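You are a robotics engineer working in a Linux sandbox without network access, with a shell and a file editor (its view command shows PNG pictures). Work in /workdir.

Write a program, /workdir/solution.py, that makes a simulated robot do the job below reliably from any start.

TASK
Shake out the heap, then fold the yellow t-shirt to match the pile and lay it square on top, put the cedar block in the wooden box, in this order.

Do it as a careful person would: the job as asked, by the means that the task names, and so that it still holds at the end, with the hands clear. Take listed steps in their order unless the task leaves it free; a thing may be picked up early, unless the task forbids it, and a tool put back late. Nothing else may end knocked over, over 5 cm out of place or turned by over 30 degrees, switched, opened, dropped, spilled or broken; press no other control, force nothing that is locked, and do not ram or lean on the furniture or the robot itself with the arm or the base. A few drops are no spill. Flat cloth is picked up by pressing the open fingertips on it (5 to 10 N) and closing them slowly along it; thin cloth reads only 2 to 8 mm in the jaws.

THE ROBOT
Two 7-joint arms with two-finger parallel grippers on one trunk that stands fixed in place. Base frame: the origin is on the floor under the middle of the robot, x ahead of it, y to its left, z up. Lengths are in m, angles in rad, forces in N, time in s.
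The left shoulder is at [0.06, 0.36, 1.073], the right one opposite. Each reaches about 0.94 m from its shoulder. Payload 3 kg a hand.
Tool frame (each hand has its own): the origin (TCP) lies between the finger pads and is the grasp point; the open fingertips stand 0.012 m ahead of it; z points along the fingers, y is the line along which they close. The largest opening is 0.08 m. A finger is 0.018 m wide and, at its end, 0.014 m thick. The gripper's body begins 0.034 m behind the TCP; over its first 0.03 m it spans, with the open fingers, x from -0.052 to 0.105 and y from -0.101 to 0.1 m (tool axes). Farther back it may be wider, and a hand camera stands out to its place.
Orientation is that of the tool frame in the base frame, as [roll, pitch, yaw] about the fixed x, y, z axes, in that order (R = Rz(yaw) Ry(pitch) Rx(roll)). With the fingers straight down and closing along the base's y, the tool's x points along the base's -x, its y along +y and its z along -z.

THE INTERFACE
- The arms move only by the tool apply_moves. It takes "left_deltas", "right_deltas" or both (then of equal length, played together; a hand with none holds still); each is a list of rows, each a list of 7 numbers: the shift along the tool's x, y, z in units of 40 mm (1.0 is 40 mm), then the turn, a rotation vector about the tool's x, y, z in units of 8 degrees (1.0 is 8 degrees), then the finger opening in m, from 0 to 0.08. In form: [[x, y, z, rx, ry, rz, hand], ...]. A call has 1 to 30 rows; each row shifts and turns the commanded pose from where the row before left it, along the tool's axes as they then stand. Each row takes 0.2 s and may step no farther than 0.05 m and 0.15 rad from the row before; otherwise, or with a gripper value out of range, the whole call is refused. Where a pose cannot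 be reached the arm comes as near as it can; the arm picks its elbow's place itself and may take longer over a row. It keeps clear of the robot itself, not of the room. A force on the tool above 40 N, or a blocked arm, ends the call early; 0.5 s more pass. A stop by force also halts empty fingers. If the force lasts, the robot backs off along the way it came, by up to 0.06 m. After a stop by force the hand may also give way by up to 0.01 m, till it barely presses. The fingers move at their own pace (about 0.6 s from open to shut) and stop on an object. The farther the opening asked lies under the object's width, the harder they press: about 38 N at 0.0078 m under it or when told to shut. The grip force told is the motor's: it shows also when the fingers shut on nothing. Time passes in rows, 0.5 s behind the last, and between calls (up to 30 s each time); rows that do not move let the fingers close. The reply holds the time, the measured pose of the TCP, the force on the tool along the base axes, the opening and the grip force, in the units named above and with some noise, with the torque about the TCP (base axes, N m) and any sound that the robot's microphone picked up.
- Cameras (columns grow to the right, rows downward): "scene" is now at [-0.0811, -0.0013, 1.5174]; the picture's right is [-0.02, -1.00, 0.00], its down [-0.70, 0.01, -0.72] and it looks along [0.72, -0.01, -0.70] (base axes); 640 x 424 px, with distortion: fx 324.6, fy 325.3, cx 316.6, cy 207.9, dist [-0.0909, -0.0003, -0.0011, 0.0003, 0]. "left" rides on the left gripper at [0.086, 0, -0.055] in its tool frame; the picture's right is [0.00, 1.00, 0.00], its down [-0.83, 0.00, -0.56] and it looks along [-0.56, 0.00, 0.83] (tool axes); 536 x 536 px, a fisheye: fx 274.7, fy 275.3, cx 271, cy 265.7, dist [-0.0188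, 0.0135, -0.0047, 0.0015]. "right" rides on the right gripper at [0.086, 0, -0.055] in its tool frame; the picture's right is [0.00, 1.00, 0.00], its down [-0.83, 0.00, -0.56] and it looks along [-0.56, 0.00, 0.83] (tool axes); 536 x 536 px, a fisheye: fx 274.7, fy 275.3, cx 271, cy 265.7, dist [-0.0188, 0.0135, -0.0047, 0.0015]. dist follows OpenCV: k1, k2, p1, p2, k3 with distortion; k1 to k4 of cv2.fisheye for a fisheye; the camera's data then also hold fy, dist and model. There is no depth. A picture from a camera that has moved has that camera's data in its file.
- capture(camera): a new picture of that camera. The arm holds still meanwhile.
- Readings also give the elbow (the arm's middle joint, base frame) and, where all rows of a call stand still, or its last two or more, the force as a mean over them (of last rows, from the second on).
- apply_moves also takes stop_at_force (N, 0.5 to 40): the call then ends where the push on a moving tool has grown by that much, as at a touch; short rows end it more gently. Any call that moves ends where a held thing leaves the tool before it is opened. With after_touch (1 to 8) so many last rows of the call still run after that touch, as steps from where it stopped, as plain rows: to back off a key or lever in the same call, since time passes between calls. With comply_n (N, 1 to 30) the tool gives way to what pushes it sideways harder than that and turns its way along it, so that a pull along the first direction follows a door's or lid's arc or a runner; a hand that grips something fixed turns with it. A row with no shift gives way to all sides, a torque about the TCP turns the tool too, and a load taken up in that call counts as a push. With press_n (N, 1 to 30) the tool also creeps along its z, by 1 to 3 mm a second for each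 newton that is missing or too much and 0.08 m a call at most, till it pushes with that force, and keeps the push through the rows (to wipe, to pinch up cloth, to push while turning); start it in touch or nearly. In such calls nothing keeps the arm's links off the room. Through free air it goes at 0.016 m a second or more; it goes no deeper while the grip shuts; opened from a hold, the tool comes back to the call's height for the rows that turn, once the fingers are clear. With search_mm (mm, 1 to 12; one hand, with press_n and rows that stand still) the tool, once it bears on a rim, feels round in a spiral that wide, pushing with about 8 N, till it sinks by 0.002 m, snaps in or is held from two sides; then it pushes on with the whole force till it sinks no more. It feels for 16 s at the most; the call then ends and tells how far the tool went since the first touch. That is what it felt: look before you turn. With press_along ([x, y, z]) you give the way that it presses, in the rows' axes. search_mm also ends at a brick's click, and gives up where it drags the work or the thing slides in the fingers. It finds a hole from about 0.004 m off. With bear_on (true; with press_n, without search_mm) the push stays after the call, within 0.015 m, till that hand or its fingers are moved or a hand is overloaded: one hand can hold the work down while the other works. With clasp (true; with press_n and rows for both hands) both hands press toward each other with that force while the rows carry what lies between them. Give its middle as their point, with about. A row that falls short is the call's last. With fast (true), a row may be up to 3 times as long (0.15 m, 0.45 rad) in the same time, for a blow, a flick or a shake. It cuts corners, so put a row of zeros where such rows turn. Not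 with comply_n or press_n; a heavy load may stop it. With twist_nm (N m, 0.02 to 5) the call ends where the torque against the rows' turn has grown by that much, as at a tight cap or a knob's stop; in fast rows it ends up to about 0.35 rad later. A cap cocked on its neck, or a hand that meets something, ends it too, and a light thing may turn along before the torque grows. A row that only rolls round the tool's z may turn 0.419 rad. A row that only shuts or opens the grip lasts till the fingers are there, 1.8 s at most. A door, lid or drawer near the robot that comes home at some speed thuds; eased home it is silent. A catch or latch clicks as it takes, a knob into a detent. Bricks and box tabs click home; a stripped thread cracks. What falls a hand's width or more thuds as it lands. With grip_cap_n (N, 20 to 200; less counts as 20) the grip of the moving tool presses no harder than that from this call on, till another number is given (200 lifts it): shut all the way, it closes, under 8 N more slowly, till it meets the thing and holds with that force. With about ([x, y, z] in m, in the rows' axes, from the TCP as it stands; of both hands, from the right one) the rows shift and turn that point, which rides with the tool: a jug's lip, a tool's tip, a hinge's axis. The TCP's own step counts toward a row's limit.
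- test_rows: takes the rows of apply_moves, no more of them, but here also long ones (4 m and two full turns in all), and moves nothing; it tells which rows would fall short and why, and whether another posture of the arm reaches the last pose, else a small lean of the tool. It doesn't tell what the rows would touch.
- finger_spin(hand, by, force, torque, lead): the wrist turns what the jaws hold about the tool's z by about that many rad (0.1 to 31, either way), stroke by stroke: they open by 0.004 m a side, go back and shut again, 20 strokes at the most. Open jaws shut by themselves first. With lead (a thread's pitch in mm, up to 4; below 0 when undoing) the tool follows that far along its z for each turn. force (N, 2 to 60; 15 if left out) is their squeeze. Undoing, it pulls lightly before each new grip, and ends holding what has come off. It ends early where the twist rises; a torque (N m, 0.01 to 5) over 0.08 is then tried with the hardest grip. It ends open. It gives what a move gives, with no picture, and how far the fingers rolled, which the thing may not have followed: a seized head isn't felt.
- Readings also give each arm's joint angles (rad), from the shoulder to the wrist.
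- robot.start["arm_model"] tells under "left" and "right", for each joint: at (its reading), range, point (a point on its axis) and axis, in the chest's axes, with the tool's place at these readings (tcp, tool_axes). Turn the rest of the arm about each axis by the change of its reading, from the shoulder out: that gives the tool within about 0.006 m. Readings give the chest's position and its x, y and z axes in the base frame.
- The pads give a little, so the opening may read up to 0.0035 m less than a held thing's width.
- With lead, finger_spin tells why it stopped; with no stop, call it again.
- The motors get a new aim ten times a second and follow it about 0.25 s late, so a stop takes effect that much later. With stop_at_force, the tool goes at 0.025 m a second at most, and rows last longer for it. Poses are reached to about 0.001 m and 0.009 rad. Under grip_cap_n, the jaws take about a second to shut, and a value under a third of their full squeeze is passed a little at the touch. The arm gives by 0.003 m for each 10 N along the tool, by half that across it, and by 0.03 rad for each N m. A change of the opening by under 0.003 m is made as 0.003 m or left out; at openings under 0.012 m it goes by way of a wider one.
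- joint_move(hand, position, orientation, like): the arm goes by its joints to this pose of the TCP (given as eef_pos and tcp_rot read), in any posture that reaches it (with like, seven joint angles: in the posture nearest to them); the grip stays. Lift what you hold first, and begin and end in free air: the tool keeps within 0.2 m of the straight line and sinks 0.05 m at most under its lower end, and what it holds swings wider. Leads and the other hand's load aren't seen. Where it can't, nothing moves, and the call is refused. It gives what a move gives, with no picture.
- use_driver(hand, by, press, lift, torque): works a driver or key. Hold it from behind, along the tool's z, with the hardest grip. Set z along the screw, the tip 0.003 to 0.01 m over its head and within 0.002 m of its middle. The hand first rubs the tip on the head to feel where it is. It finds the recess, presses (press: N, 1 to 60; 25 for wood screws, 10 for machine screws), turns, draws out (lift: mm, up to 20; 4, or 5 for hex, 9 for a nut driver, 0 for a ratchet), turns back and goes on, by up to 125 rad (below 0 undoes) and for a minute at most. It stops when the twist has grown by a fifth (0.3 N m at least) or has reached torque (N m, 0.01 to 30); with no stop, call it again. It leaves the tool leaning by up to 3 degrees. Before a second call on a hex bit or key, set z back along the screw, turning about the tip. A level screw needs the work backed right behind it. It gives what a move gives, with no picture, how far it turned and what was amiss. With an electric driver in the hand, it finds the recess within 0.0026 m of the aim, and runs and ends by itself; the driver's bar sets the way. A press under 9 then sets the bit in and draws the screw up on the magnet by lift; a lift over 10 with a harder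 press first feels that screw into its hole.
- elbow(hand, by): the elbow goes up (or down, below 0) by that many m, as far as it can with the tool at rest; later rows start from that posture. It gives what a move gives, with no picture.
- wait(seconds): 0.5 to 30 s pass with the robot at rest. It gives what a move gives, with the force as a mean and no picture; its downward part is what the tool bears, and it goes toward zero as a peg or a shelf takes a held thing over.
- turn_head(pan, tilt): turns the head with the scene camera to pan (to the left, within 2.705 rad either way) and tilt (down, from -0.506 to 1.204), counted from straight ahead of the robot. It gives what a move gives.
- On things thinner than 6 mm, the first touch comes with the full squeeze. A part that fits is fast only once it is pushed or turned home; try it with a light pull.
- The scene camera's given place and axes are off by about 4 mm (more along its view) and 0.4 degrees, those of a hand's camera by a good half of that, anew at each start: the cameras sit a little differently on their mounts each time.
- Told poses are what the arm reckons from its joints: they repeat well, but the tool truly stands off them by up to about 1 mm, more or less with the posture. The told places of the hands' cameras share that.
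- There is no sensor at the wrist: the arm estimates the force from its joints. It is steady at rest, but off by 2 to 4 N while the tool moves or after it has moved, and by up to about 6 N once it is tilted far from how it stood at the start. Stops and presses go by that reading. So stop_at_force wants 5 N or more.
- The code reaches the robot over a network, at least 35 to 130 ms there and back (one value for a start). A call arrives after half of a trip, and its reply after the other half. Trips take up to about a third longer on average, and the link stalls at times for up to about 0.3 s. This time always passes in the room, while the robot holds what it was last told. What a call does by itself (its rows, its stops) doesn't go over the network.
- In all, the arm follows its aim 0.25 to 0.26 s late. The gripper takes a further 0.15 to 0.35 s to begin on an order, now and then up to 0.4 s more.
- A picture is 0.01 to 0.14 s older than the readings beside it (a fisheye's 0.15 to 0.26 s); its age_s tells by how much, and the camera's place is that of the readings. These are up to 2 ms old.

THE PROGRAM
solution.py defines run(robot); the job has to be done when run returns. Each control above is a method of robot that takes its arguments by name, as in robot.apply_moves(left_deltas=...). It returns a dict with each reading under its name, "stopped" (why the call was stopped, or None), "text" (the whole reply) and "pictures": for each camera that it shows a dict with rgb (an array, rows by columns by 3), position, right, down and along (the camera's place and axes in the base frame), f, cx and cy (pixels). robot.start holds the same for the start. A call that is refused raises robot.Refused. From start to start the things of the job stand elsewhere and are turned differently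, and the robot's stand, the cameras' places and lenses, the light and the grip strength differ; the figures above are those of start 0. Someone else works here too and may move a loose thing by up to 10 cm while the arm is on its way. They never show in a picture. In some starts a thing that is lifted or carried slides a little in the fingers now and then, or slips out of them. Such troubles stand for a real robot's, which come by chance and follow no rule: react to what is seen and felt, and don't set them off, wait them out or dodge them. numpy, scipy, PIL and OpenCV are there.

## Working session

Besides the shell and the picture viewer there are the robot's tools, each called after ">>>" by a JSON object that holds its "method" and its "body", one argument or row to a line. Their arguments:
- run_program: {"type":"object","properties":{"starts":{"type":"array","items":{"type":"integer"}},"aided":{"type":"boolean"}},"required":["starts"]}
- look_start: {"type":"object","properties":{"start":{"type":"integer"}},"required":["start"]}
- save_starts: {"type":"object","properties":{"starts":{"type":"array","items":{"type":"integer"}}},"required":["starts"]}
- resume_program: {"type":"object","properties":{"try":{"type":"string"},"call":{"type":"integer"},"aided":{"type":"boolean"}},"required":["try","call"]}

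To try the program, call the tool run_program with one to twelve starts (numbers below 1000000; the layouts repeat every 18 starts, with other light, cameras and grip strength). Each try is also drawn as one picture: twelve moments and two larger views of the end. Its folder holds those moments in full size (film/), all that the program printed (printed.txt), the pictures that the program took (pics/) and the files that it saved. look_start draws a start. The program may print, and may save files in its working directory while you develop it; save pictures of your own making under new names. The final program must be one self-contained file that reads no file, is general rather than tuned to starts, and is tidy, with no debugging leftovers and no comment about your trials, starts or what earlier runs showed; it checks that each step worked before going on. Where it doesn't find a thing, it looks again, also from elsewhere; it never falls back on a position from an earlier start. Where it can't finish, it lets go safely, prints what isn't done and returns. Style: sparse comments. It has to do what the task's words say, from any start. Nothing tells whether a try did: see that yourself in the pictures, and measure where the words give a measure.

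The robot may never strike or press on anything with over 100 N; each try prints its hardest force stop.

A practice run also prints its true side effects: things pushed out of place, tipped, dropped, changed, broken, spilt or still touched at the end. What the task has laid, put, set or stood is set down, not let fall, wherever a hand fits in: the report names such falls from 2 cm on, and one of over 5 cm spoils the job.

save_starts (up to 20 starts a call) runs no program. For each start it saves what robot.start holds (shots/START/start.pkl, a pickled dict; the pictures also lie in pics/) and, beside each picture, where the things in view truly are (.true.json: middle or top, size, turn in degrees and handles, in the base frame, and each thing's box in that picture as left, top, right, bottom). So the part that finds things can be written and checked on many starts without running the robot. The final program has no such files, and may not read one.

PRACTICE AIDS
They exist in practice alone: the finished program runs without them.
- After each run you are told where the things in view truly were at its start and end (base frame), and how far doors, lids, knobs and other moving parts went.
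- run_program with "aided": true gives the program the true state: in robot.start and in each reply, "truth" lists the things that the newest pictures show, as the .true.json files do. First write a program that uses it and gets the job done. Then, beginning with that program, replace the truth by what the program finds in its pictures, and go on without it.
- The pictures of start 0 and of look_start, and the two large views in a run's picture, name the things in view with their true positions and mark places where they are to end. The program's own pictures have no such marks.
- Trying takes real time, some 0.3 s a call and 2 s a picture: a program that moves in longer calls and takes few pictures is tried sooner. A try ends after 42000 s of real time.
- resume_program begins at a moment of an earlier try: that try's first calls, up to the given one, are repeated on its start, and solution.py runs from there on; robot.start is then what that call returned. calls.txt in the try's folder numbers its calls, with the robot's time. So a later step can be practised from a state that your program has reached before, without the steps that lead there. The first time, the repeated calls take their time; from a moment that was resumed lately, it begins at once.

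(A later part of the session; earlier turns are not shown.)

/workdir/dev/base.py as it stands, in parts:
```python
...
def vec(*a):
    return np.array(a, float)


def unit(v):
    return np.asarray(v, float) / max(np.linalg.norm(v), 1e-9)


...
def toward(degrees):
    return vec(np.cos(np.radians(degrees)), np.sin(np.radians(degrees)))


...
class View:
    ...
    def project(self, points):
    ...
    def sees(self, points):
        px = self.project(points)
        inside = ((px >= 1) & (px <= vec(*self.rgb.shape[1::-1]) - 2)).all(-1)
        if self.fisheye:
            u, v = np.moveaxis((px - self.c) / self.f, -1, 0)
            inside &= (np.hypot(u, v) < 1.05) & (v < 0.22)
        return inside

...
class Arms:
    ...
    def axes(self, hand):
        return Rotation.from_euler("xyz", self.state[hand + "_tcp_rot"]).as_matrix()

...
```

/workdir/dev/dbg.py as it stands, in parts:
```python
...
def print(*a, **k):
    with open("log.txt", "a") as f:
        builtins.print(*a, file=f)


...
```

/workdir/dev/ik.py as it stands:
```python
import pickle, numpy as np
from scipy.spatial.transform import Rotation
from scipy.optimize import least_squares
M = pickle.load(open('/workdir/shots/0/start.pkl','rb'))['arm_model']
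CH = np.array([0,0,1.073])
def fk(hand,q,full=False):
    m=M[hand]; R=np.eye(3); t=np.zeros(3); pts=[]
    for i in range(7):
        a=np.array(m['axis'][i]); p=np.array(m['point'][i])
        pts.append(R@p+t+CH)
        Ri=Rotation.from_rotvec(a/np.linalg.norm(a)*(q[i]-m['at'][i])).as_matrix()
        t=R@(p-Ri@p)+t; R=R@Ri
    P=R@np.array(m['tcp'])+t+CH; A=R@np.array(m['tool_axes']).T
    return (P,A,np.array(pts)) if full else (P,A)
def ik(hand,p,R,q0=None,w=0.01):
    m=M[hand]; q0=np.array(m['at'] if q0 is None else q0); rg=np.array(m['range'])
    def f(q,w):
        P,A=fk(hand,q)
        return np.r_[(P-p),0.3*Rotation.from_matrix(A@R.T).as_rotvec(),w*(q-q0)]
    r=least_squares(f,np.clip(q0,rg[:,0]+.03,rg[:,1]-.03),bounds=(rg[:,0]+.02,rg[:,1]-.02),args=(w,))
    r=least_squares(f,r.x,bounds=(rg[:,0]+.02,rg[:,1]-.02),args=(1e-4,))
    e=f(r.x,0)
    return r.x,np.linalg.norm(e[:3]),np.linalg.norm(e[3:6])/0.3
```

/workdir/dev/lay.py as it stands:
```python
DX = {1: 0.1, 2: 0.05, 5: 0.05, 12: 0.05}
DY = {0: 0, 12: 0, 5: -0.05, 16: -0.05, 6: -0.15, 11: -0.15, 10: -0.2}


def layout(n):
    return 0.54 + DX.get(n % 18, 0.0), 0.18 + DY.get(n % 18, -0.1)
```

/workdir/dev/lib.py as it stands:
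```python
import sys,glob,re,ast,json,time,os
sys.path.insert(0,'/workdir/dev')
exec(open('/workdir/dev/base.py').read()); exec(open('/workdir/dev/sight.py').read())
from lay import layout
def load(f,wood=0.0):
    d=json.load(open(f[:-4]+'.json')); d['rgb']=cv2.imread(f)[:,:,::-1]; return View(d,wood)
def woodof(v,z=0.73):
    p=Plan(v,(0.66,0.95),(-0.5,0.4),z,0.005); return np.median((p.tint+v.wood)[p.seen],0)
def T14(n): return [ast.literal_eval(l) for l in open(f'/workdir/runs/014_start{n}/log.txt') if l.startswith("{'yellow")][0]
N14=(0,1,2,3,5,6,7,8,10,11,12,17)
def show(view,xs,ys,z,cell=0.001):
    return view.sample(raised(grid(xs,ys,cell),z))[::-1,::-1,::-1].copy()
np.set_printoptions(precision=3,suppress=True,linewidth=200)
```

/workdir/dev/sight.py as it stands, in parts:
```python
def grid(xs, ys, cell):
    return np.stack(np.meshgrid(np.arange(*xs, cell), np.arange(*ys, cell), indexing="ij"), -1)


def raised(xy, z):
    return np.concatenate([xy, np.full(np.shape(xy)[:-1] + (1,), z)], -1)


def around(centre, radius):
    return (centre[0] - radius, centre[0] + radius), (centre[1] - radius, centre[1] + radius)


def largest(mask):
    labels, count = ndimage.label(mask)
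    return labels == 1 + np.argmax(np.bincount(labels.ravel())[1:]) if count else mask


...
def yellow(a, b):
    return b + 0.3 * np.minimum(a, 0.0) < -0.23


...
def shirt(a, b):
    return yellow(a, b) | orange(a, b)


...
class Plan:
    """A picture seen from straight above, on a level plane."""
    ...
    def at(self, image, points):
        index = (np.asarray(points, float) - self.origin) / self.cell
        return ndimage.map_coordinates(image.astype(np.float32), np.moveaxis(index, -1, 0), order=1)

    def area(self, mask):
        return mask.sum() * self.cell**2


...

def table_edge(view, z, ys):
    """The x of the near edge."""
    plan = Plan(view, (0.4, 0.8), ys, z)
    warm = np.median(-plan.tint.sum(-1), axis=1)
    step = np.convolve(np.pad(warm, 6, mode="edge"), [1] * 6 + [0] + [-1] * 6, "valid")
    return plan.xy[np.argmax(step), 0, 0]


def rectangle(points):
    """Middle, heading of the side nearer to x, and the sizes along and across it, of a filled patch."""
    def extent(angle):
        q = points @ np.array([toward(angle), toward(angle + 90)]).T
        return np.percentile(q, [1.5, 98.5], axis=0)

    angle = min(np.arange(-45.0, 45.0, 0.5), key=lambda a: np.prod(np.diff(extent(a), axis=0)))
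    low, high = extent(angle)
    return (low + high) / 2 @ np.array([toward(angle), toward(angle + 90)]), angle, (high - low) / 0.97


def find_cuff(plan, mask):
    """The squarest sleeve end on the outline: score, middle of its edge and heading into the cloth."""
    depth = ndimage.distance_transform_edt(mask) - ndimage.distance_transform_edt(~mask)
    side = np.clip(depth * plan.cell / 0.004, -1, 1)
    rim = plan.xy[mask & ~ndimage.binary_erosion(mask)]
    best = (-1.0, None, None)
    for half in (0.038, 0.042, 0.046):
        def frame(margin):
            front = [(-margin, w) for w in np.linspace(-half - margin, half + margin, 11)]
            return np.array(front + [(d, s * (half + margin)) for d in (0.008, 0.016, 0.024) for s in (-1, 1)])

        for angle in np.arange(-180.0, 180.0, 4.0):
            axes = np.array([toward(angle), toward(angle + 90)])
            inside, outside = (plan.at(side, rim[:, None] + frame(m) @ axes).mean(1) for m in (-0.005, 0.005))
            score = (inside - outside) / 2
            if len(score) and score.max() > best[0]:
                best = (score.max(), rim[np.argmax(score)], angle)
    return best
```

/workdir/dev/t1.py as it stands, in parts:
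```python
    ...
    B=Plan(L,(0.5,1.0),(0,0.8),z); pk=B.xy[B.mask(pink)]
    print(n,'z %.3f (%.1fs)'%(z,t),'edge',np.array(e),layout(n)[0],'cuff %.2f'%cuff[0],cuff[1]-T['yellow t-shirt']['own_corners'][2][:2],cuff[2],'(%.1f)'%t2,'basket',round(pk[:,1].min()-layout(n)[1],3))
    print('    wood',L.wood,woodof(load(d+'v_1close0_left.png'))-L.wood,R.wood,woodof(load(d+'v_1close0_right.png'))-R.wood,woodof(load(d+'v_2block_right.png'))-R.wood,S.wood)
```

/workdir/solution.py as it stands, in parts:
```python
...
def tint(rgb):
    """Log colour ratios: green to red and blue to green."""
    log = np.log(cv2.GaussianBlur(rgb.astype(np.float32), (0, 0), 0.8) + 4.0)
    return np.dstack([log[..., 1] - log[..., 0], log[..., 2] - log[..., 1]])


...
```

View /workdir/pics/m1.png

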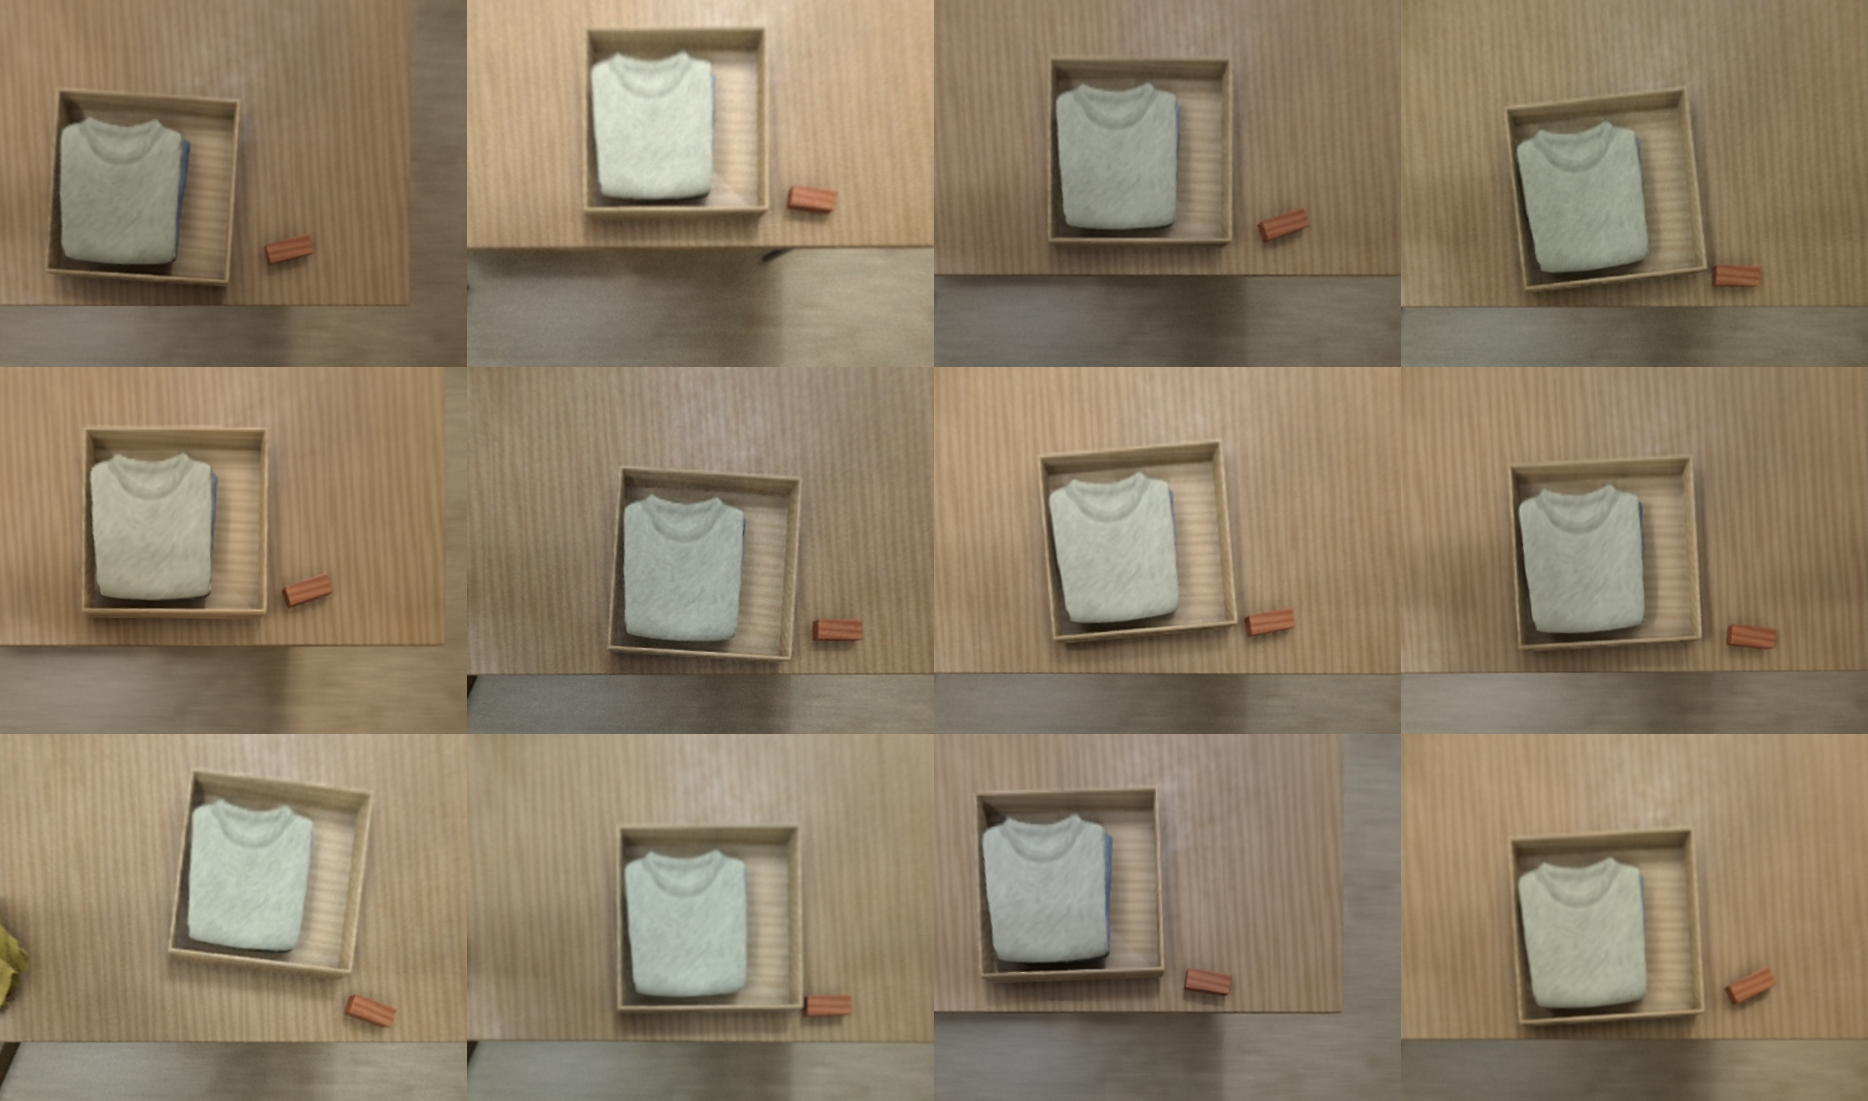

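```bash
cd /workdir; python3 - <<'E'
s=open('/workdir/dev/sight.py').read()
i=s.index('def table_edge'); j=s.index('def find_cuff')
s=s[:i]+'''def table_edge(view, z, ys):
    """The x of the near edge: the strongest step that runs all along the table."""
    plan = Plan(view, (0.4, 0.8), ys, z)
    image = np.dstack([plan.light, 2 * plan.tint])
    step = np.linalg.norm(ndimage.uniform_filter1d(image[4:] - image[:-4], 15, axis=1), axis=-1)
    return plan.xy[2 + np.argmax(np.percentile(step, 35, axis=1)), 0, 0]


def frame(angle):
    return np.array([toward(angle), toward(angle + 90)])


class Patch:
    """The rectangle round some points: its middle, the turn of its axes and its size along them."""

    def __init__(self, points, angle=None):
        def extent(angle):
            return np.percentile(points @ frame(angle).T, [1.5, 98.5], axis=0)

        if angle is None:
            angle = min(np.arange(-45.0, 45.0, 0.5), key=lambda a: np.prod(np.diff(extent(a), axis=0)))
        low, high = extent(angle)
        self.points, self.angle, self.axes = points, angle, frame(angle)
        self.middle, self.size = (low + high) / 2 @ self.axes, (high - low) / 0.97

    def point(self, ahead, left):
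        return self.middle + vec(ahead, left) @ self.axes

    def local(self, points):
        return (points - self.middle) @ self.axes.T


def find_patch(view, colour, xs, ys, z, least):
    plan = Plan(view, xs, ys, z)
    mask = plan.mask(colour)
    cut = (ndimage.binary_dilation(mask) & ~ndimage.binary_erosion(plan.seen)).any()
    return Patch(plan.xy[mask]) if plan.area(mask) > least and not cut else None


def find_box(view, pile, z):
    """The rim shows as four thin light lines round the pile."""
    plan = Plan(view, *around(pile.middle, 0.32), z)
    reach, along = np.arange(0.0, 0.14, 0.001), np.linspace(-0.09, 0.09, 30)

    def wall(angle, k):
        out, side = frame(angle + 90 * k)
        offsets = pile.size[k % 2] / 2 + reach - 0.004
        line = pile.middle + offsets[:, None, None] * out + along[:, None] * side
        inner, rim, outer = (plan.at(plan.light, line + d * out) for d in (-0.006, 0.0, 0.006))
        ridge = np.median(2 * rim - inner - outer - abs(inner - outer) / 2, axis=1)
        return ridge.max(), offsets[np.argmax(ridge)]

    walls = {a: np.array([wall(a, k) for k in range(4)]) for a in pile.angle + np.arange(-10.0, 10.1, 1.0)}
    angle = max(walls, key=lambda a: walls[a][:, 0].sum())
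    far, left, near, right = walls[angle][:, 1]
    return Patch(pile.middle + grid((-near, far), (-right, left), 0.002).reshape(-1, 2) @ frame(angle), angle)


'''+s[j:]
s=s.replace('''        def frame(margin):''','''        def border(margin):''').replace('''            axes = np.array([toward(angle), toward(angle + 90)])
            inside, outside = (plan.at(side, rim[:, None] + frame(m) @ axes)''','''            inside, outside = (plan.at(side, rim[:, None] + border(m) @ frame(angle))''')
open('/workdir/dev/sight.py','w').write(s)
E
cat > dev/t2.py <<'E'
exec(open('/workdir/dev/lib.py').read())
for n in N14:
    d=f'runs/014_start{n}/'; T=T14(n); e=layout(n)[0]
    L,R,S=[load(d+f'v_0over_{c}.png') for c in ('left','right','scene')]
    for v in (L,R,S):
        p=Plan(v,(e+0.02,e+0.3),(-0.5,0.4),0.73,0.005); v.wood=np.median(p.tint[p.seen],0)
    g,bx,bl=T['folded green t-shirt'],T['wooden box'],T['cedar block']
    pile=find_patch(R,green,(e,e+0.5),(-0.7,0.2),0.777,0.02)
    pl=pile.local(np.array(g['centre'][:2]))
    box=find_box(R,pile,0.77)
    b=find_patch(R,cedar,(e,e+0.5),(-0.9,0.0),0.745,0.001)
    C=load(d+'v_2block_right.png',R.wood)
    b2=find_patch(C,cedar,*around(b.middle,0.1),0.745,0.001)
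    print(n,'pile',pl,round(pile.angle-g['yaw']-90,1),pile.size,'| box',box.middle-bx['centre'][:2],round(box.angle-bx['yaw']-90,1),box.size,'| blk',b.middle-bl['centre'][:2],b.angle-bl['yaw']-90,b.size,b2.middle-bl['centre'][:2],b2.angle-bl['yaw']-90,b2.size)
    def agree(z):
        a,b=(Plan(v,*around(pile.middle,0.2),z,0.003).mask(green) for v in (L,R)); return (a&b).sum()/(a|b).sum()
    def agree2(z):
        a,b=(Plan(v,*around(pile.middle,0.2),z,0.003).mask(green) for v in (S,R)); return (a&b).sum()/(a|b).sum()
    zs=np.arange(0.74,0.85,0.002)
    print('     top',round(max(zs,key=agree),3),round(max(map(agree,zs)),2),round(max(zs,key=agree2),3), 'pile in box',box.local(pile.middle))
E
python3 dev/t2.py
```

```text
0 pile [0.008 0.002] 2.0 [0.206 0.176] | box [0.002 0.001] 0.0 [0.272 0.272] | blk [0.    0.002] 0.5 [0.035 0.075] [-0.003  0.001] -3.5 [0.037 0.07 ]
     top 0.764 0.91 0.75 pile in box [-0.016  0.03 ]
1 pile [0.014 0.004] 0.0 [0.208 0.178] | box [-0.002 -0.004] 1.0 [0.272 0.272] | blk [-0.003 -0.002] 0.5 [0.039 0.075] [-0.007 -0.002] 5.0 [0.031 0.07 ]
     top 0.764 0.92 0.784 pile in box [-0.019  0.033]
2 pile [0.009 0.   ] 0.0 [0.207 0.177] | box [ 0.001 -0.   ] 0.0 [0.274 0.27 ] | blk [-0.     0.004] 1.0 [0.034 0.079] [-0.003  0.   ] -4.0 [0.038 0.069]
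     top 0.768 0.94 0.752 pile in box [-0.017  0.033]
3 pile [0.011 0.001] 0.0 [0.205 0.175] | box [-0.001 -0.   ] 1.0 [0.272 0.27 ] | blk [-0.002  0.001] 0.0 [0.035 0.078] [-0.004 -0.001] 2.0 [0.037 0.07 ]
     top 0.764 0.93 0.772 pile in box [-0.015  0.033]
5 pile [0.014 0.007] -1.0 [0.206 0.177] | box [-0.005 -0.004] -1.0 [0.272 0.272] | blk [-0.005 -0.003] 1.5 [0.034 0.077] [-0.003 -0.004] 0.5 [0.038 0.07 ]
     top 0.76 0.92 0.762 pile in box [-0.017  0.031]
6 pile [ 0.011 -0.004] 0.0 [0.205 0.175] | box [-0.002  0.003] 1.0 [0.27 0.27] | blk [-0.002  0.006] 1.0 [0.035 0.078] [-0.005  0.004] -4.5 [0.034 0.07 ]
     top 0.768 0.91 0.774 pile in box [-0.015  0.033]
7 pile [0.01 0.  ] 0.5 [0.207 0.177] | box [-0.     0.001] 0.5 [0.272 0.272] | blk [-0.002  0.003] 1.0 [0.034 0.077] [-0.004  0.001] -9.0 [0.036 0.07 ]
     top 0.766 0.93 0.764 pile in box [-0.016  0.032]
8 pile [ 0.008 -0.001] 0.0 [0.206 0.175] | box [0.001 0.003] 0.0 [0.272 0.27 ] | blk [0.003 0.004] 1.0 [0.036 0.078] [-0.    -0.001] 6.0 [0.039 0.068]
     top 0.768 0.93 0.742 pile in box [-0.016  0.032]
10 pile [ 0.014 -0.002] 0.5 [0.208 0.176] | box [-0.002  0.002] 0.5 [0.274 0.27 ] | blk [-0.004  0.006] 0.5 [0.037 0.077] [-0.004  0.004] 1.5 [0.037 0.07 ]
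     top 0.766 0.91 0.774 pile in box [-0.019  0.033]
11 pile [0.011 0.001] 0.0 [0.207 0.176] | box [-0.002 -0.004] -1.0 [0.272 0.27 ] | blk [-0.003 -0.001] 0.5 [0.034 0.075] [-0.005 -0.001] -6.5 [0.034 0.071]
     top 0.758 0.89 0.754 pile in box [-0.016  0.035]
12 pile [0.014 0.   ] 0.5 [0.207 0.178] | box [-0.003  0.003] 0.5 [0.272 0.274] | blk [-0.004  0.003] 0.5 [0.036 0.072] [-0.004  0.003] -0.5 [0.036 0.071]
     top 0.77 0.91 0.768 pile in box [-0.017  0.03 ]
17 pile [0.005 0.   ] -0.5 [0.208 0.178] | box [ 0.004 -0.001] -0.5 [0.276 0.274] | blk [-0.     0.001] 0.5 [0.034 0.078] [-0.001 -0.   ] -3.5 [0.039 0.07 ]
     top 0.778 0.91 0.772 pile in box [-0.016  0.033]
```

```bash
cd /workdir; cat >> dev/sight.py <<'E'


def hanging_body(views, top, floor):
    """Points below top that all the pictures show as shirt."""
    xy = grid(*around(top, 0.16), 0.005).reshape(-1, 2)
    points = np.concatenate([raised(xy, z) for z in np.arange(floor, top[2] - 0.05, 0.005)])
    for view in views:
        points = points[view.sees(points)]
        u, v = np.round(view.project(points)).astype(int).T
        points = points[ndimage.binary_opening(shirt(*np.moveaxis(view.tint - view.wood, -1, 0)))[v, u]]
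    return points


def hanging_tip(body, way):
    """A place to hold, on the low tip that lies farthest along way."""
    low = body[body[:, 2] < np.percentile(body[:, 2], 0.2) + 0.04]
    tip = low[np.argmax(low[:, :2] @ way * 0.5 - low[:, 2])]
    near = body[(np.linalg.norm(body[:, :2] - tip[:2], axis=1) < 0.03) & (abs(body[:, 2] - tip[2]) < 0.03)]
    return vec(*near[:, :2].mean(0), near[:, 2].min() + 0.04)
E
cat > dev/t2.py <<'E'
exec(open('/workdir/dev/lib.py').read())
ims=[]
for n in (1,13,15,16,3,8,9):
    d=f'runs/008_start{n}/'; e=layout(n)[0]
    S,R=[load(d+f'v_1hang0_{c}.png') for c in ('scene','right')]
    for v in (S,R):
        p=Plan(v,(e+0.02,e+0.3),(-0.5,0.4),0.73,0.005); v.wood=np.median(p.tint[p.seen],0)
    t=[ast.literal_eval(l[l.index('{'):]) for l in open(d+'log.txt') if '1hang0' in l][0]
    oc=np.array(t['own_corners']); top=vec(0.42,0.06,1.42)
    R.sees=lambda pts,R=R:(lambda px:((px>1)&(px<534)).all(-1)&(px[...,1]<450))(R.project(pts))
    t0=time.time(); body=hanging_body((S,R),top,0.8)
    g=hanging_tip(body,toward(230))
    print(n,len(body),body[:,2].min().round(3),'grip-tested',g-(oc[3]+0.025*unit(top-oc[3])),'hem',oc[0]-g,round(time.time()-t0,1))
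    for v,sz in ((S,70),(R,70)):
        im=v.rgb[:,:,::-1].copy(); c=v.project(g).astype(int)
        im=cv2.resize(im[c[1]-sz:c[1]+sz,c[0]-sz:c[0]+sz],None,fx=2,fy=2,interpolation=cv2.INTER_CUBIC)
        for p,col in ((g,(255,0,0)),(oc[3],(0,0,255)),(oc[0],(0,0,0))): cv2.circle(im,tuple(((v.project(p)-c+sz)*2).astype(int)),3,col,-1)
        ims.append(im)
cv2.imwrite('pics/m1.png',np.vstack([np.hstack(ims[0::2]),np.hstack(ims[1::2])]))
E
python3 dev/t2.py
```

```text
1 12866 0.8 grip-tested [ 0.026 -0.114 -0.16 ] hem [0.038 0.161 0.127] 0.2
13 11797 0.8 grip-tested [-0.022 -0.096 -0.163] hem [0.048 0.188 0.131] 0.2
15 16790 0.8 grip-tested [ 0.024 -0.117 -0.141] hem [0.072 0.135 0.109] 0.2
16 11190 0.8 grip-tested [-0.027 -0.102 -0.15 ] hem [0.054 0.187 0.118] 0.2
3 11987 0.8 grip-tested [-0.006 -0.11  -0.162] hem [0.063 0.168 0.131] 0.2
8 11543 0.8 grip-tested [-0.088 -0.088 -0.162] hem [0.117 0.173 0.134] 0.2
9 13069 0.8 grip-tested [-0.071 -0.121 -0.15 ] hem [0.129 0.163 0.116] 0.2
```

View /workdir/pics/m1.png

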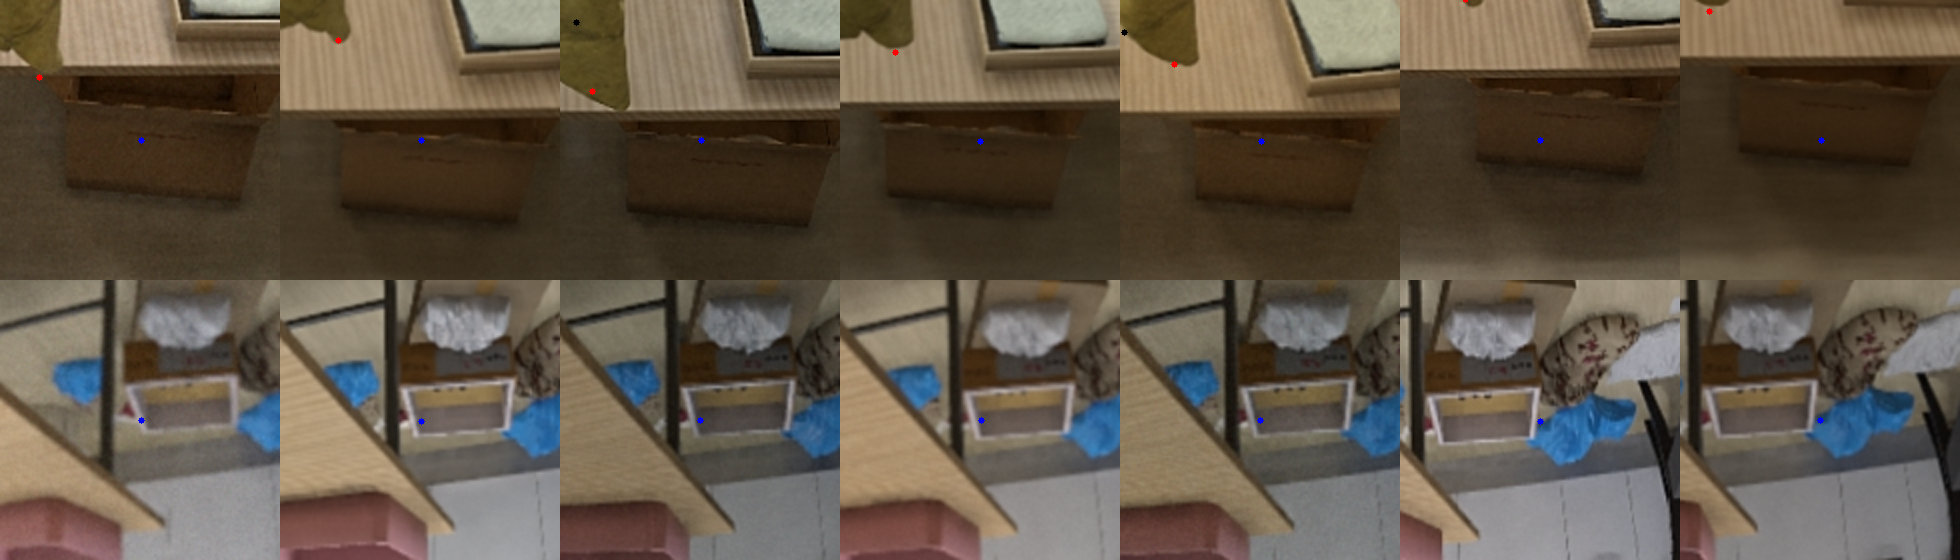

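```bash
cd /workdir; python3 - <<'E'
s=open('/workdir/dev/sight.py').read()
s=s.replace('''    return b + 0.3 * np.minimum(a, 0.0) < -0.23''','''    return (b < -0.22) & (a > -0.14)''')
i=s.index('def hanging_body'); j=s.index('def hanging_tip')
s=s[:i]+'''def hanging_body(views, top, floor):
    """The points below top that all the pictures show as yellow."""
    xy = grid(*around(top, 0.16), 0.005)
    points = np.stack([raised(xy, z) for z in np.arange(floor, top[2] - 0.05, 0.005)])
    body = np.ones(points.shape[:3], bool)
    for view in views:
        mask = ndimage.binary_opening(yellow(*np.moveaxis(view.tint - view.wood, -1, 0)))
        body[body] = view.sees(points[body])
        u, v = np.round(view.project(points[body])).astype(int).T
        body[body] = mask[v, u]
    return points[largest(body)]


'''+s[j:]
open('/workdir/dev/sight.py','w').write(s)
E
python3 dev/t2.py
```

```text
1 12167 0.97 grip-tested [ 0.015 -0.01   0.01 ] hem [ 0.05   0.056 -0.043] 0.3
13 11814 0.965 grip-tested [0.014 0.001 0.012] hem [ 0.011  0.091 -0.044] 0.2
15 16257 0.945 grip-tested [-0.006 -0.021  0.014] hem [ 0.103  0.039 -0.046] 0.2
16 10950 0.955 grip-tested [0.016 0.005 0.01 ] hem [ 0.011  0.079 -0.042] 0.2
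3 11815 0.975 grip-tested [ 0.011 -0.011  0.013] hem [ 0.046  0.069 -0.044] 0.2
8 11374 0.965 grip-tested [ 0.009 -0.008  0.008] hem [ 0.02   0.093 -0.036] 0.2
9 12799 0.97 grip-tested [ 0.024 -0.002  0.01 ] hem [ 0.034  0.044 -0.044] 0.2
```

View /workdir/pics/m1.png

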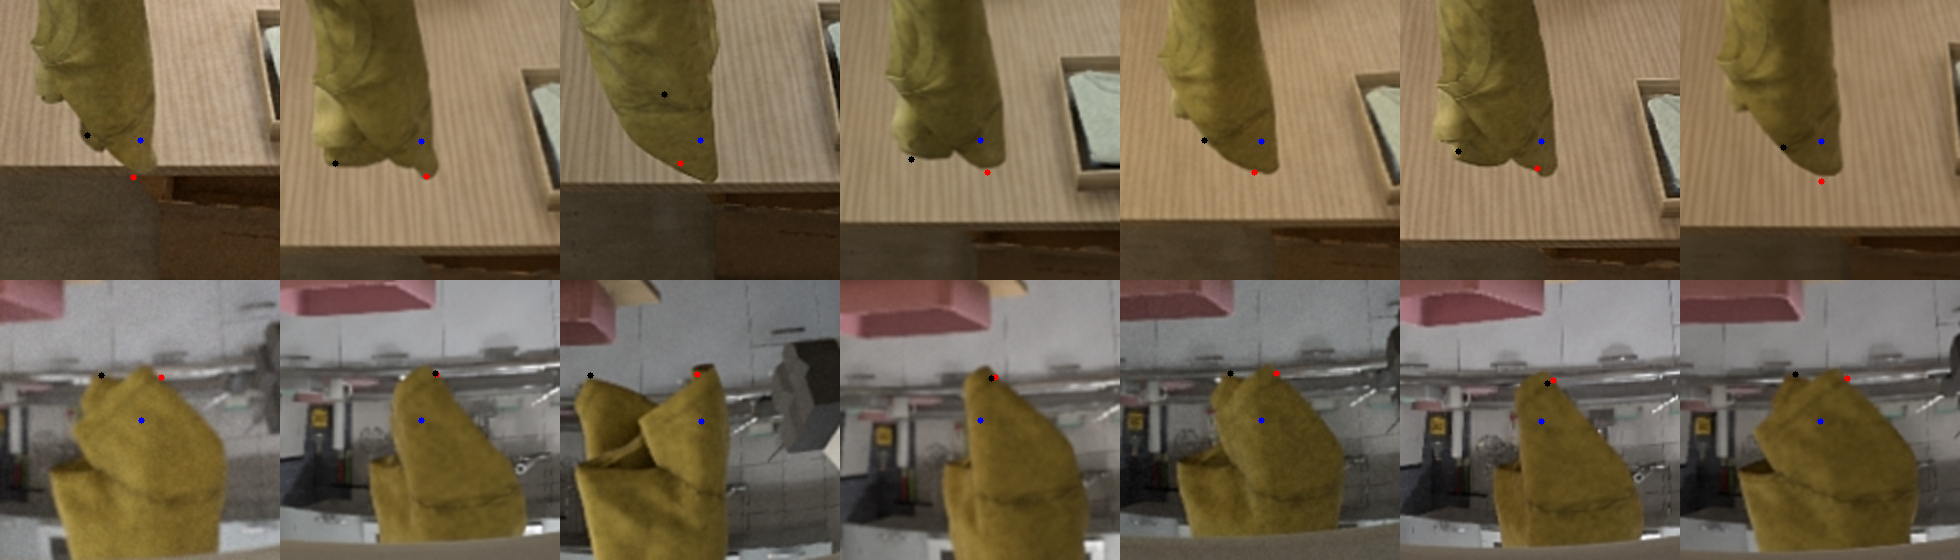

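```bash
cd /workdir; cat dev/mock.py; python3 - <<'E'
import json
for n in range(18):
    T=json.load(open(f'/workdir/shots/{n}/pics/000_scene.true.json'))
    T=T['things'] if isinstance(T,dict) else T
    print(n,[(t['name'][:12],t.get('centre'),t.get('yaw')) for t in T if 'blue' not in t['name']])
print([t for t in T if 'bask' in t['name']])
E
```

```text
"""Kinematic stand-in: checks rows, reach and joint limits. usage: mock.py start..."""
import sys, os, pickle, json, numpy as np, importlib.util, builtins
sys.path.insert(0, '/workdir/dev')
from scipy.spatial.transform import Rotation as Rot
from ik import ik, fk, M
H = ("left", "right")
def seg(p, q, r, s):
    t = np.linspace(0, 1, 8)[:, None]
    return np.linalg.norm((p + (q - p) * t)[:, None] - (r + (s - r) * t)[None], axis=2).min()
class Robot:
    class Refused(Exception): pass
    def __init__(s, n, script):
        s.start = pickle.load(open(f'/workdir/shots/{n%18}/start.pkl', 'rb'))
        s.things = json.load(open(f'/workdir/shots/{n%18}/pics/000_scene.true.json'))['things']
        s.start['truth'] = s.things
        s.p = {h: np.array(s.start[h + '_eef_pos']) for h in H}
        s.R = {h: Rot.from_euler('xyz', s.start[h + '_tcp_rot']).as_matrix() for h in H}
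        s.q = {h: np.array(M[h]['at']) for h in H}; s.w = {h: .08 for h in H}; s.t = 0; s.script = script; s.n = 0
    def reply(s):
        d = dict(time_s=s.t, stopped=None, text='', pictures={})
        for h in H:
            d.update({h + '_eef_pos': s.p[h].tolist(), h + '_tcp_rot': Rot.from_matrix(s.R[h]).as_euler('xyz').tolist(), h + '_gripper_width': max(s.w[h], .004), h + '_wrist_force': [0, 0, 0]})
        return d
    def apply_moves(s, left_deltas=None, right_deltas=None, fast=False, **o):
        rows = {h: r for h, r in zip(H, (left_deltas, right_deltas)) if r}
        n = len(next(iter(rows.values()))); assert 1 <= n <= 30; s.n += 1
        k = 3 if fast else 1; worst = {}; near = 9
        for i in range(n):
            for h, r in rows.items():
                r = np.array(r[i]); assert np.linalg.norm(r[:3]) * .04 <= .05 * k and np.radians(np.linalg.norm(r[3:6]) * 8) <= .15 * k and 0 <= r[6] <= .08
                s.p[h] = s.p[h] + s.R[h] @ r[:3] * .04; s.R[h] = s.R[h] @ Rot.from_rotvec(np.radians(r[3:6] * 8)).as_matrix(); s.w[h] = r[6]
                if i % 3 == 2 or i == n - 1:
                    s.q[h], e, a = ik(h, s.p[h], s.R[h], s.q[h])
                    if e > .002 or a > .02: worst[h] = (round(e, 3), round(a, 2), s.p[h].round(3), s.q[h].round(2))
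            if i % 3 == 2 or i == n - 1:
                c = {}
                for h in H:
                    P, A, pts = fk(h, s.q[h], True); b = P - .075 * A[:, 2]
                    c[h] = [(pts[3], pts[5], .06), (pts[5], P - .23 * A[:, 2], .055), (P - .23 * A[:, 2], b, .045), (b - .075 * A[:, 1], b + .075 * A[:, 1], .035), (b, b + .085 * A[:, 0], .025)]
                near = min(near, min(seg(a[0], a[1], b[0], b[1]) - a[2] - b[2] for a in c['left'] for b in c['right']))
        s.t += .2 * n + .5
        if worst or near < .03: builtins.print('  call', s.n, 'line', [f.lineno for f in __import__('traceback').extract_stack()[-5:-3]], worst, 'gap %.3f' % near)
        return s.reply()
    def capture(s, camera):
        return dict(pictures={camera: s.start['pictures'][camera]}, truth=s.script(s), stopped=None, time_s=s.t)
    def wait(s, seconds): s.t += seconds; return s.reply()
    def turn_head(s, pan, tilt): return s.reply()
def load():
    spec = importlib.util.spec_from_file_location('solution', '/workdir/solution.py'); m = importlib.util.module_from_spec(spec); spec.loader.exec_module(m); return m
if __name__ == '__main__':
    S = load()
    for n in map(int, sys.argv[1:]):
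        d = f'/tmp/mock/000_start{n}'; os.makedirs(d, exist_ok=True); os.chdir(d); open('log.txt', 'w').close()
        e, yc = S.layout(n); flips = []
        def script(r):
            import traceback
            tag = [f for f in __import__('inspect').stack() if f.function == 'shot'][0].frame.f_locals['tag']
            z = .732
            if tag.startswith('1hang'):
                P = max(r.p.values(), key=lambda p: p[2]); oc = [P + [.04, .02, -.45], P + [0, 0, -.3], P, P + [0, -.05, -.44]]; neck = P
            elif tag == '3hhlaid': oc = [[e + .3, yc - .19, z]] * 4; neck = [e + .04, yc - .03, z]
            elif tag[0] == '3': oc = [[e + .04, yc - .158, z], [e + .04, yc + .158, z], [0, 0, 0], [0, 0, 0]]; neck = [0, 0, 0]
            else:
                oc = [[e + .01, yc + .2, z], [e + .325, yc + .2, z], [0, 0, 0], [0, 0, 0]]; neck = [e + .168, yc - .2, z]
                if tag == '6flipped' or S.ROUTES[n][0] in 'XY': oc[:2] = oc[1::-1]
            return [dict(name='yellow t-shirt', centre=[0, 0, 0], own_corners=np.array(oc).tolist(), neck=list(neck))]
        r = Robot(n, script); print('start', n, S.ROUTES[n]); S.run(r); print(' time', round(r.t), 'calls', r.n)
0 [('yellow t-shi', [0.699, 0.277, 0.762], None), ('cedar block', [0.63, -0.443, 0.74], -76.0), ('wooden box', None, -94.0), ('folded green', [0.716, -0.181, 0.766], -92.0), ('wooden box', [0.72, -0.215, 0.75], -94.0), ('pink basket', [0.763, 0.581, 0.772], 14.0)]
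1 [('yellow t-shi', [0.799, 0.177, 0.762], None), ('cedar block', [0.712, -0.528, 0.74], -97.0), ('wooden box', None, -90.0), ('folded green', [0.818, -0.277, 0.766], -89.0), ('wooden box', [0.825, -0.31, 0.75], -90.0)]
2 [('yellow t-shi', [0.731, 0.183, 0.762], None), ('cedar block', [0.67, -0.542, 0.74], -70.0), ('wooden box', None, -90.0), ('folded green', [0.768, -0.277, 0.766], -89.0), ('wooden box', [0.775, -0.31, 0.75], -90.0)]
3 [('yellow t-shi', [0.699, 0.177, 0.762], None), ('cedar block', [0.59, -0.517, 0.74], -92.0), ('wooden box', None, -84.0), ('folded green', [0.709, -0.274, 0.766], -82.0), ('wooden box', [0.719, -0.307, 0.75], -84.0)]
4 [('yellow t-shi', [0.681, 0.183, 0.762], None), ('cedar block', [0.608, -0.529, 0.74], -85.0), ('wooden box', None, -93.0), ('folded green', [0.723, -0.276, 0.766], -92.0), ('wooden box', [0.728, -0.31, 0.75], -93.0)]
5 [('yellow t-shi', [0.731, 0.233, 0.762], None), ('cedar block', [0.676, -0.468, 0.74], -72.0), ('wooden box', None, -90.0), ('folded green', [0.768, -0.225, 0.766], -89.0), ('wooden box', [0.775, -0.259, 0.75], -90.0)]
6 [('yellow t-shi', [0.681, 0.133, 0.762], None), ('cedar block', [0.611, -0.578, 0.74], -91.0), ('wooden box', None, -94.0), ('folded green', [0.704, -0.328, 0.766], -92.0)]
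7 [('yellow t-shi', [0.681, 0.183, 0.762], None), ('cedar block', [0.623, -0.519, 0.74], -79.0), ('wooden box', None, -85.0), ('folded green', [0.732, -0.273, 0.766], -84.0), ('pink basket', [0.728, 0.477, 0.772], 7.0), ('wooden box', [0.741, -0.306, 0.75], -85.0)]
8 [('yellow t-shi', [0.699, 0.177, 0.762], None), ('cedar block', [0.596, -0.544, 0.74], -96.0), ('wooden box', None, -87.0), ('folded green', [0.713, -0.276, 0.766], -86.0), ('wooden box', [0.722, -0.309, 0.75], -87.0), ('pink basket', [0.761, 0.472, 0.772], 13.0)]
9 [('yellow t-shi', [0.699, 0.177, 0.762], None), ('cedar block', [0.591, -0.546, 0.74], -73.0), ('wooden box', None, -92.0), ('folded green', [0.763, -0.278, 0.766], -91.0), ('pink basket', [0.754, 0.484, 0.772], -9.0), ('wooden box', [0.768, -0.312, 0.75], -92.0)]
10 [('yellow t-shi', [0.699, 0.077, 0.762], None), ('cedar block', [0.591, -0.577, 0.74], -109.0), ('wooden box', None, -97.0), ('folded green', [0.795, -0.375, 0.766], -96.0), ('wooden box', [0.798, -0.409, 0.75], -97.0)]
11 [('yellow t-shi', [0.681, 0.133, 0.762], None), ('cedar block', [0.599, -0.555, 0.74], -88.0), ('wooden box', None, -89.0), ('folded green', [0.721, -0.329, 0.766], -88.0), ('wooden box', [0.728, -0.362, 0.75], -89.0)]
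12 [('yellow t-shi', [0.749, 0.277, 0.762], None), ('cedar block', [0.637, -0.421, 0.74], -99.0), ('wooden box', None, -88.0), ('folded green', [0.774, -0.172, 0.766], -87.0), ('wooden box', [0.782, -0.205, 0.75], -88.0)]
13 [('yellow t-shi', [0.699, 0.177, 0.762], None), ('cedar block', [0.626, -0.543, 0.74], -63.0), ('wooden box', None, -86.0), ('folded green', [0.737, -0.275, 0.766], -85.0), ('wooden box', [0.746, -0.308, 0.75], -86.0), ('pink basket', [0.733, 0.466, 0.772], 3.0)]
14 [('yellow t-shi', [0.681, 0.183, 0.762], None), ('cedar block', [0.609, -0.546, 0.74], -78.0), ('wooden box', None, -92.0), ('folded green', [0.746, -0.276, 0.766], -91.0), ('wooden box', [0.752, -0.31, 0.75], -92.0), ('pink basket', [0.757, 0.468, 0.772], -2.0)]
15 [('yellow t-shi', [0.699, 0.177, 0.762], None), ('cedar block', [0.589, -0.534, 0.74], -104.0), ('wooden box', None, -90.0), ('folded green', [0.725, -0.279, 0.766], -89.0), ('wooden box', [0.732, -0.312, 0.75], -90.0)]
16 [('yellow t-shi', [0.699, 0.227, 0.762], None), ('cedar block', [0.629, -0.475, 0.74], -77.0), ('wooden box', None, -88.0), ('folded green', [0.732, -0.227, 0.766], -86.0), ('wooden box', [0.74, -0.26, 0.75], -88.0)]
17 [('yellow t-shi', [0.681, 0.183, 0.762], None), ('cedar block', [0.626, -0.54, 0.74], -64.0), ('wooden box', None, -86.0), ('folded green', [0.701, -0.276, 0.766], -85.0), ('wooden box', [0.71, -0.308, 0.75], -86.0)]
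[]
```

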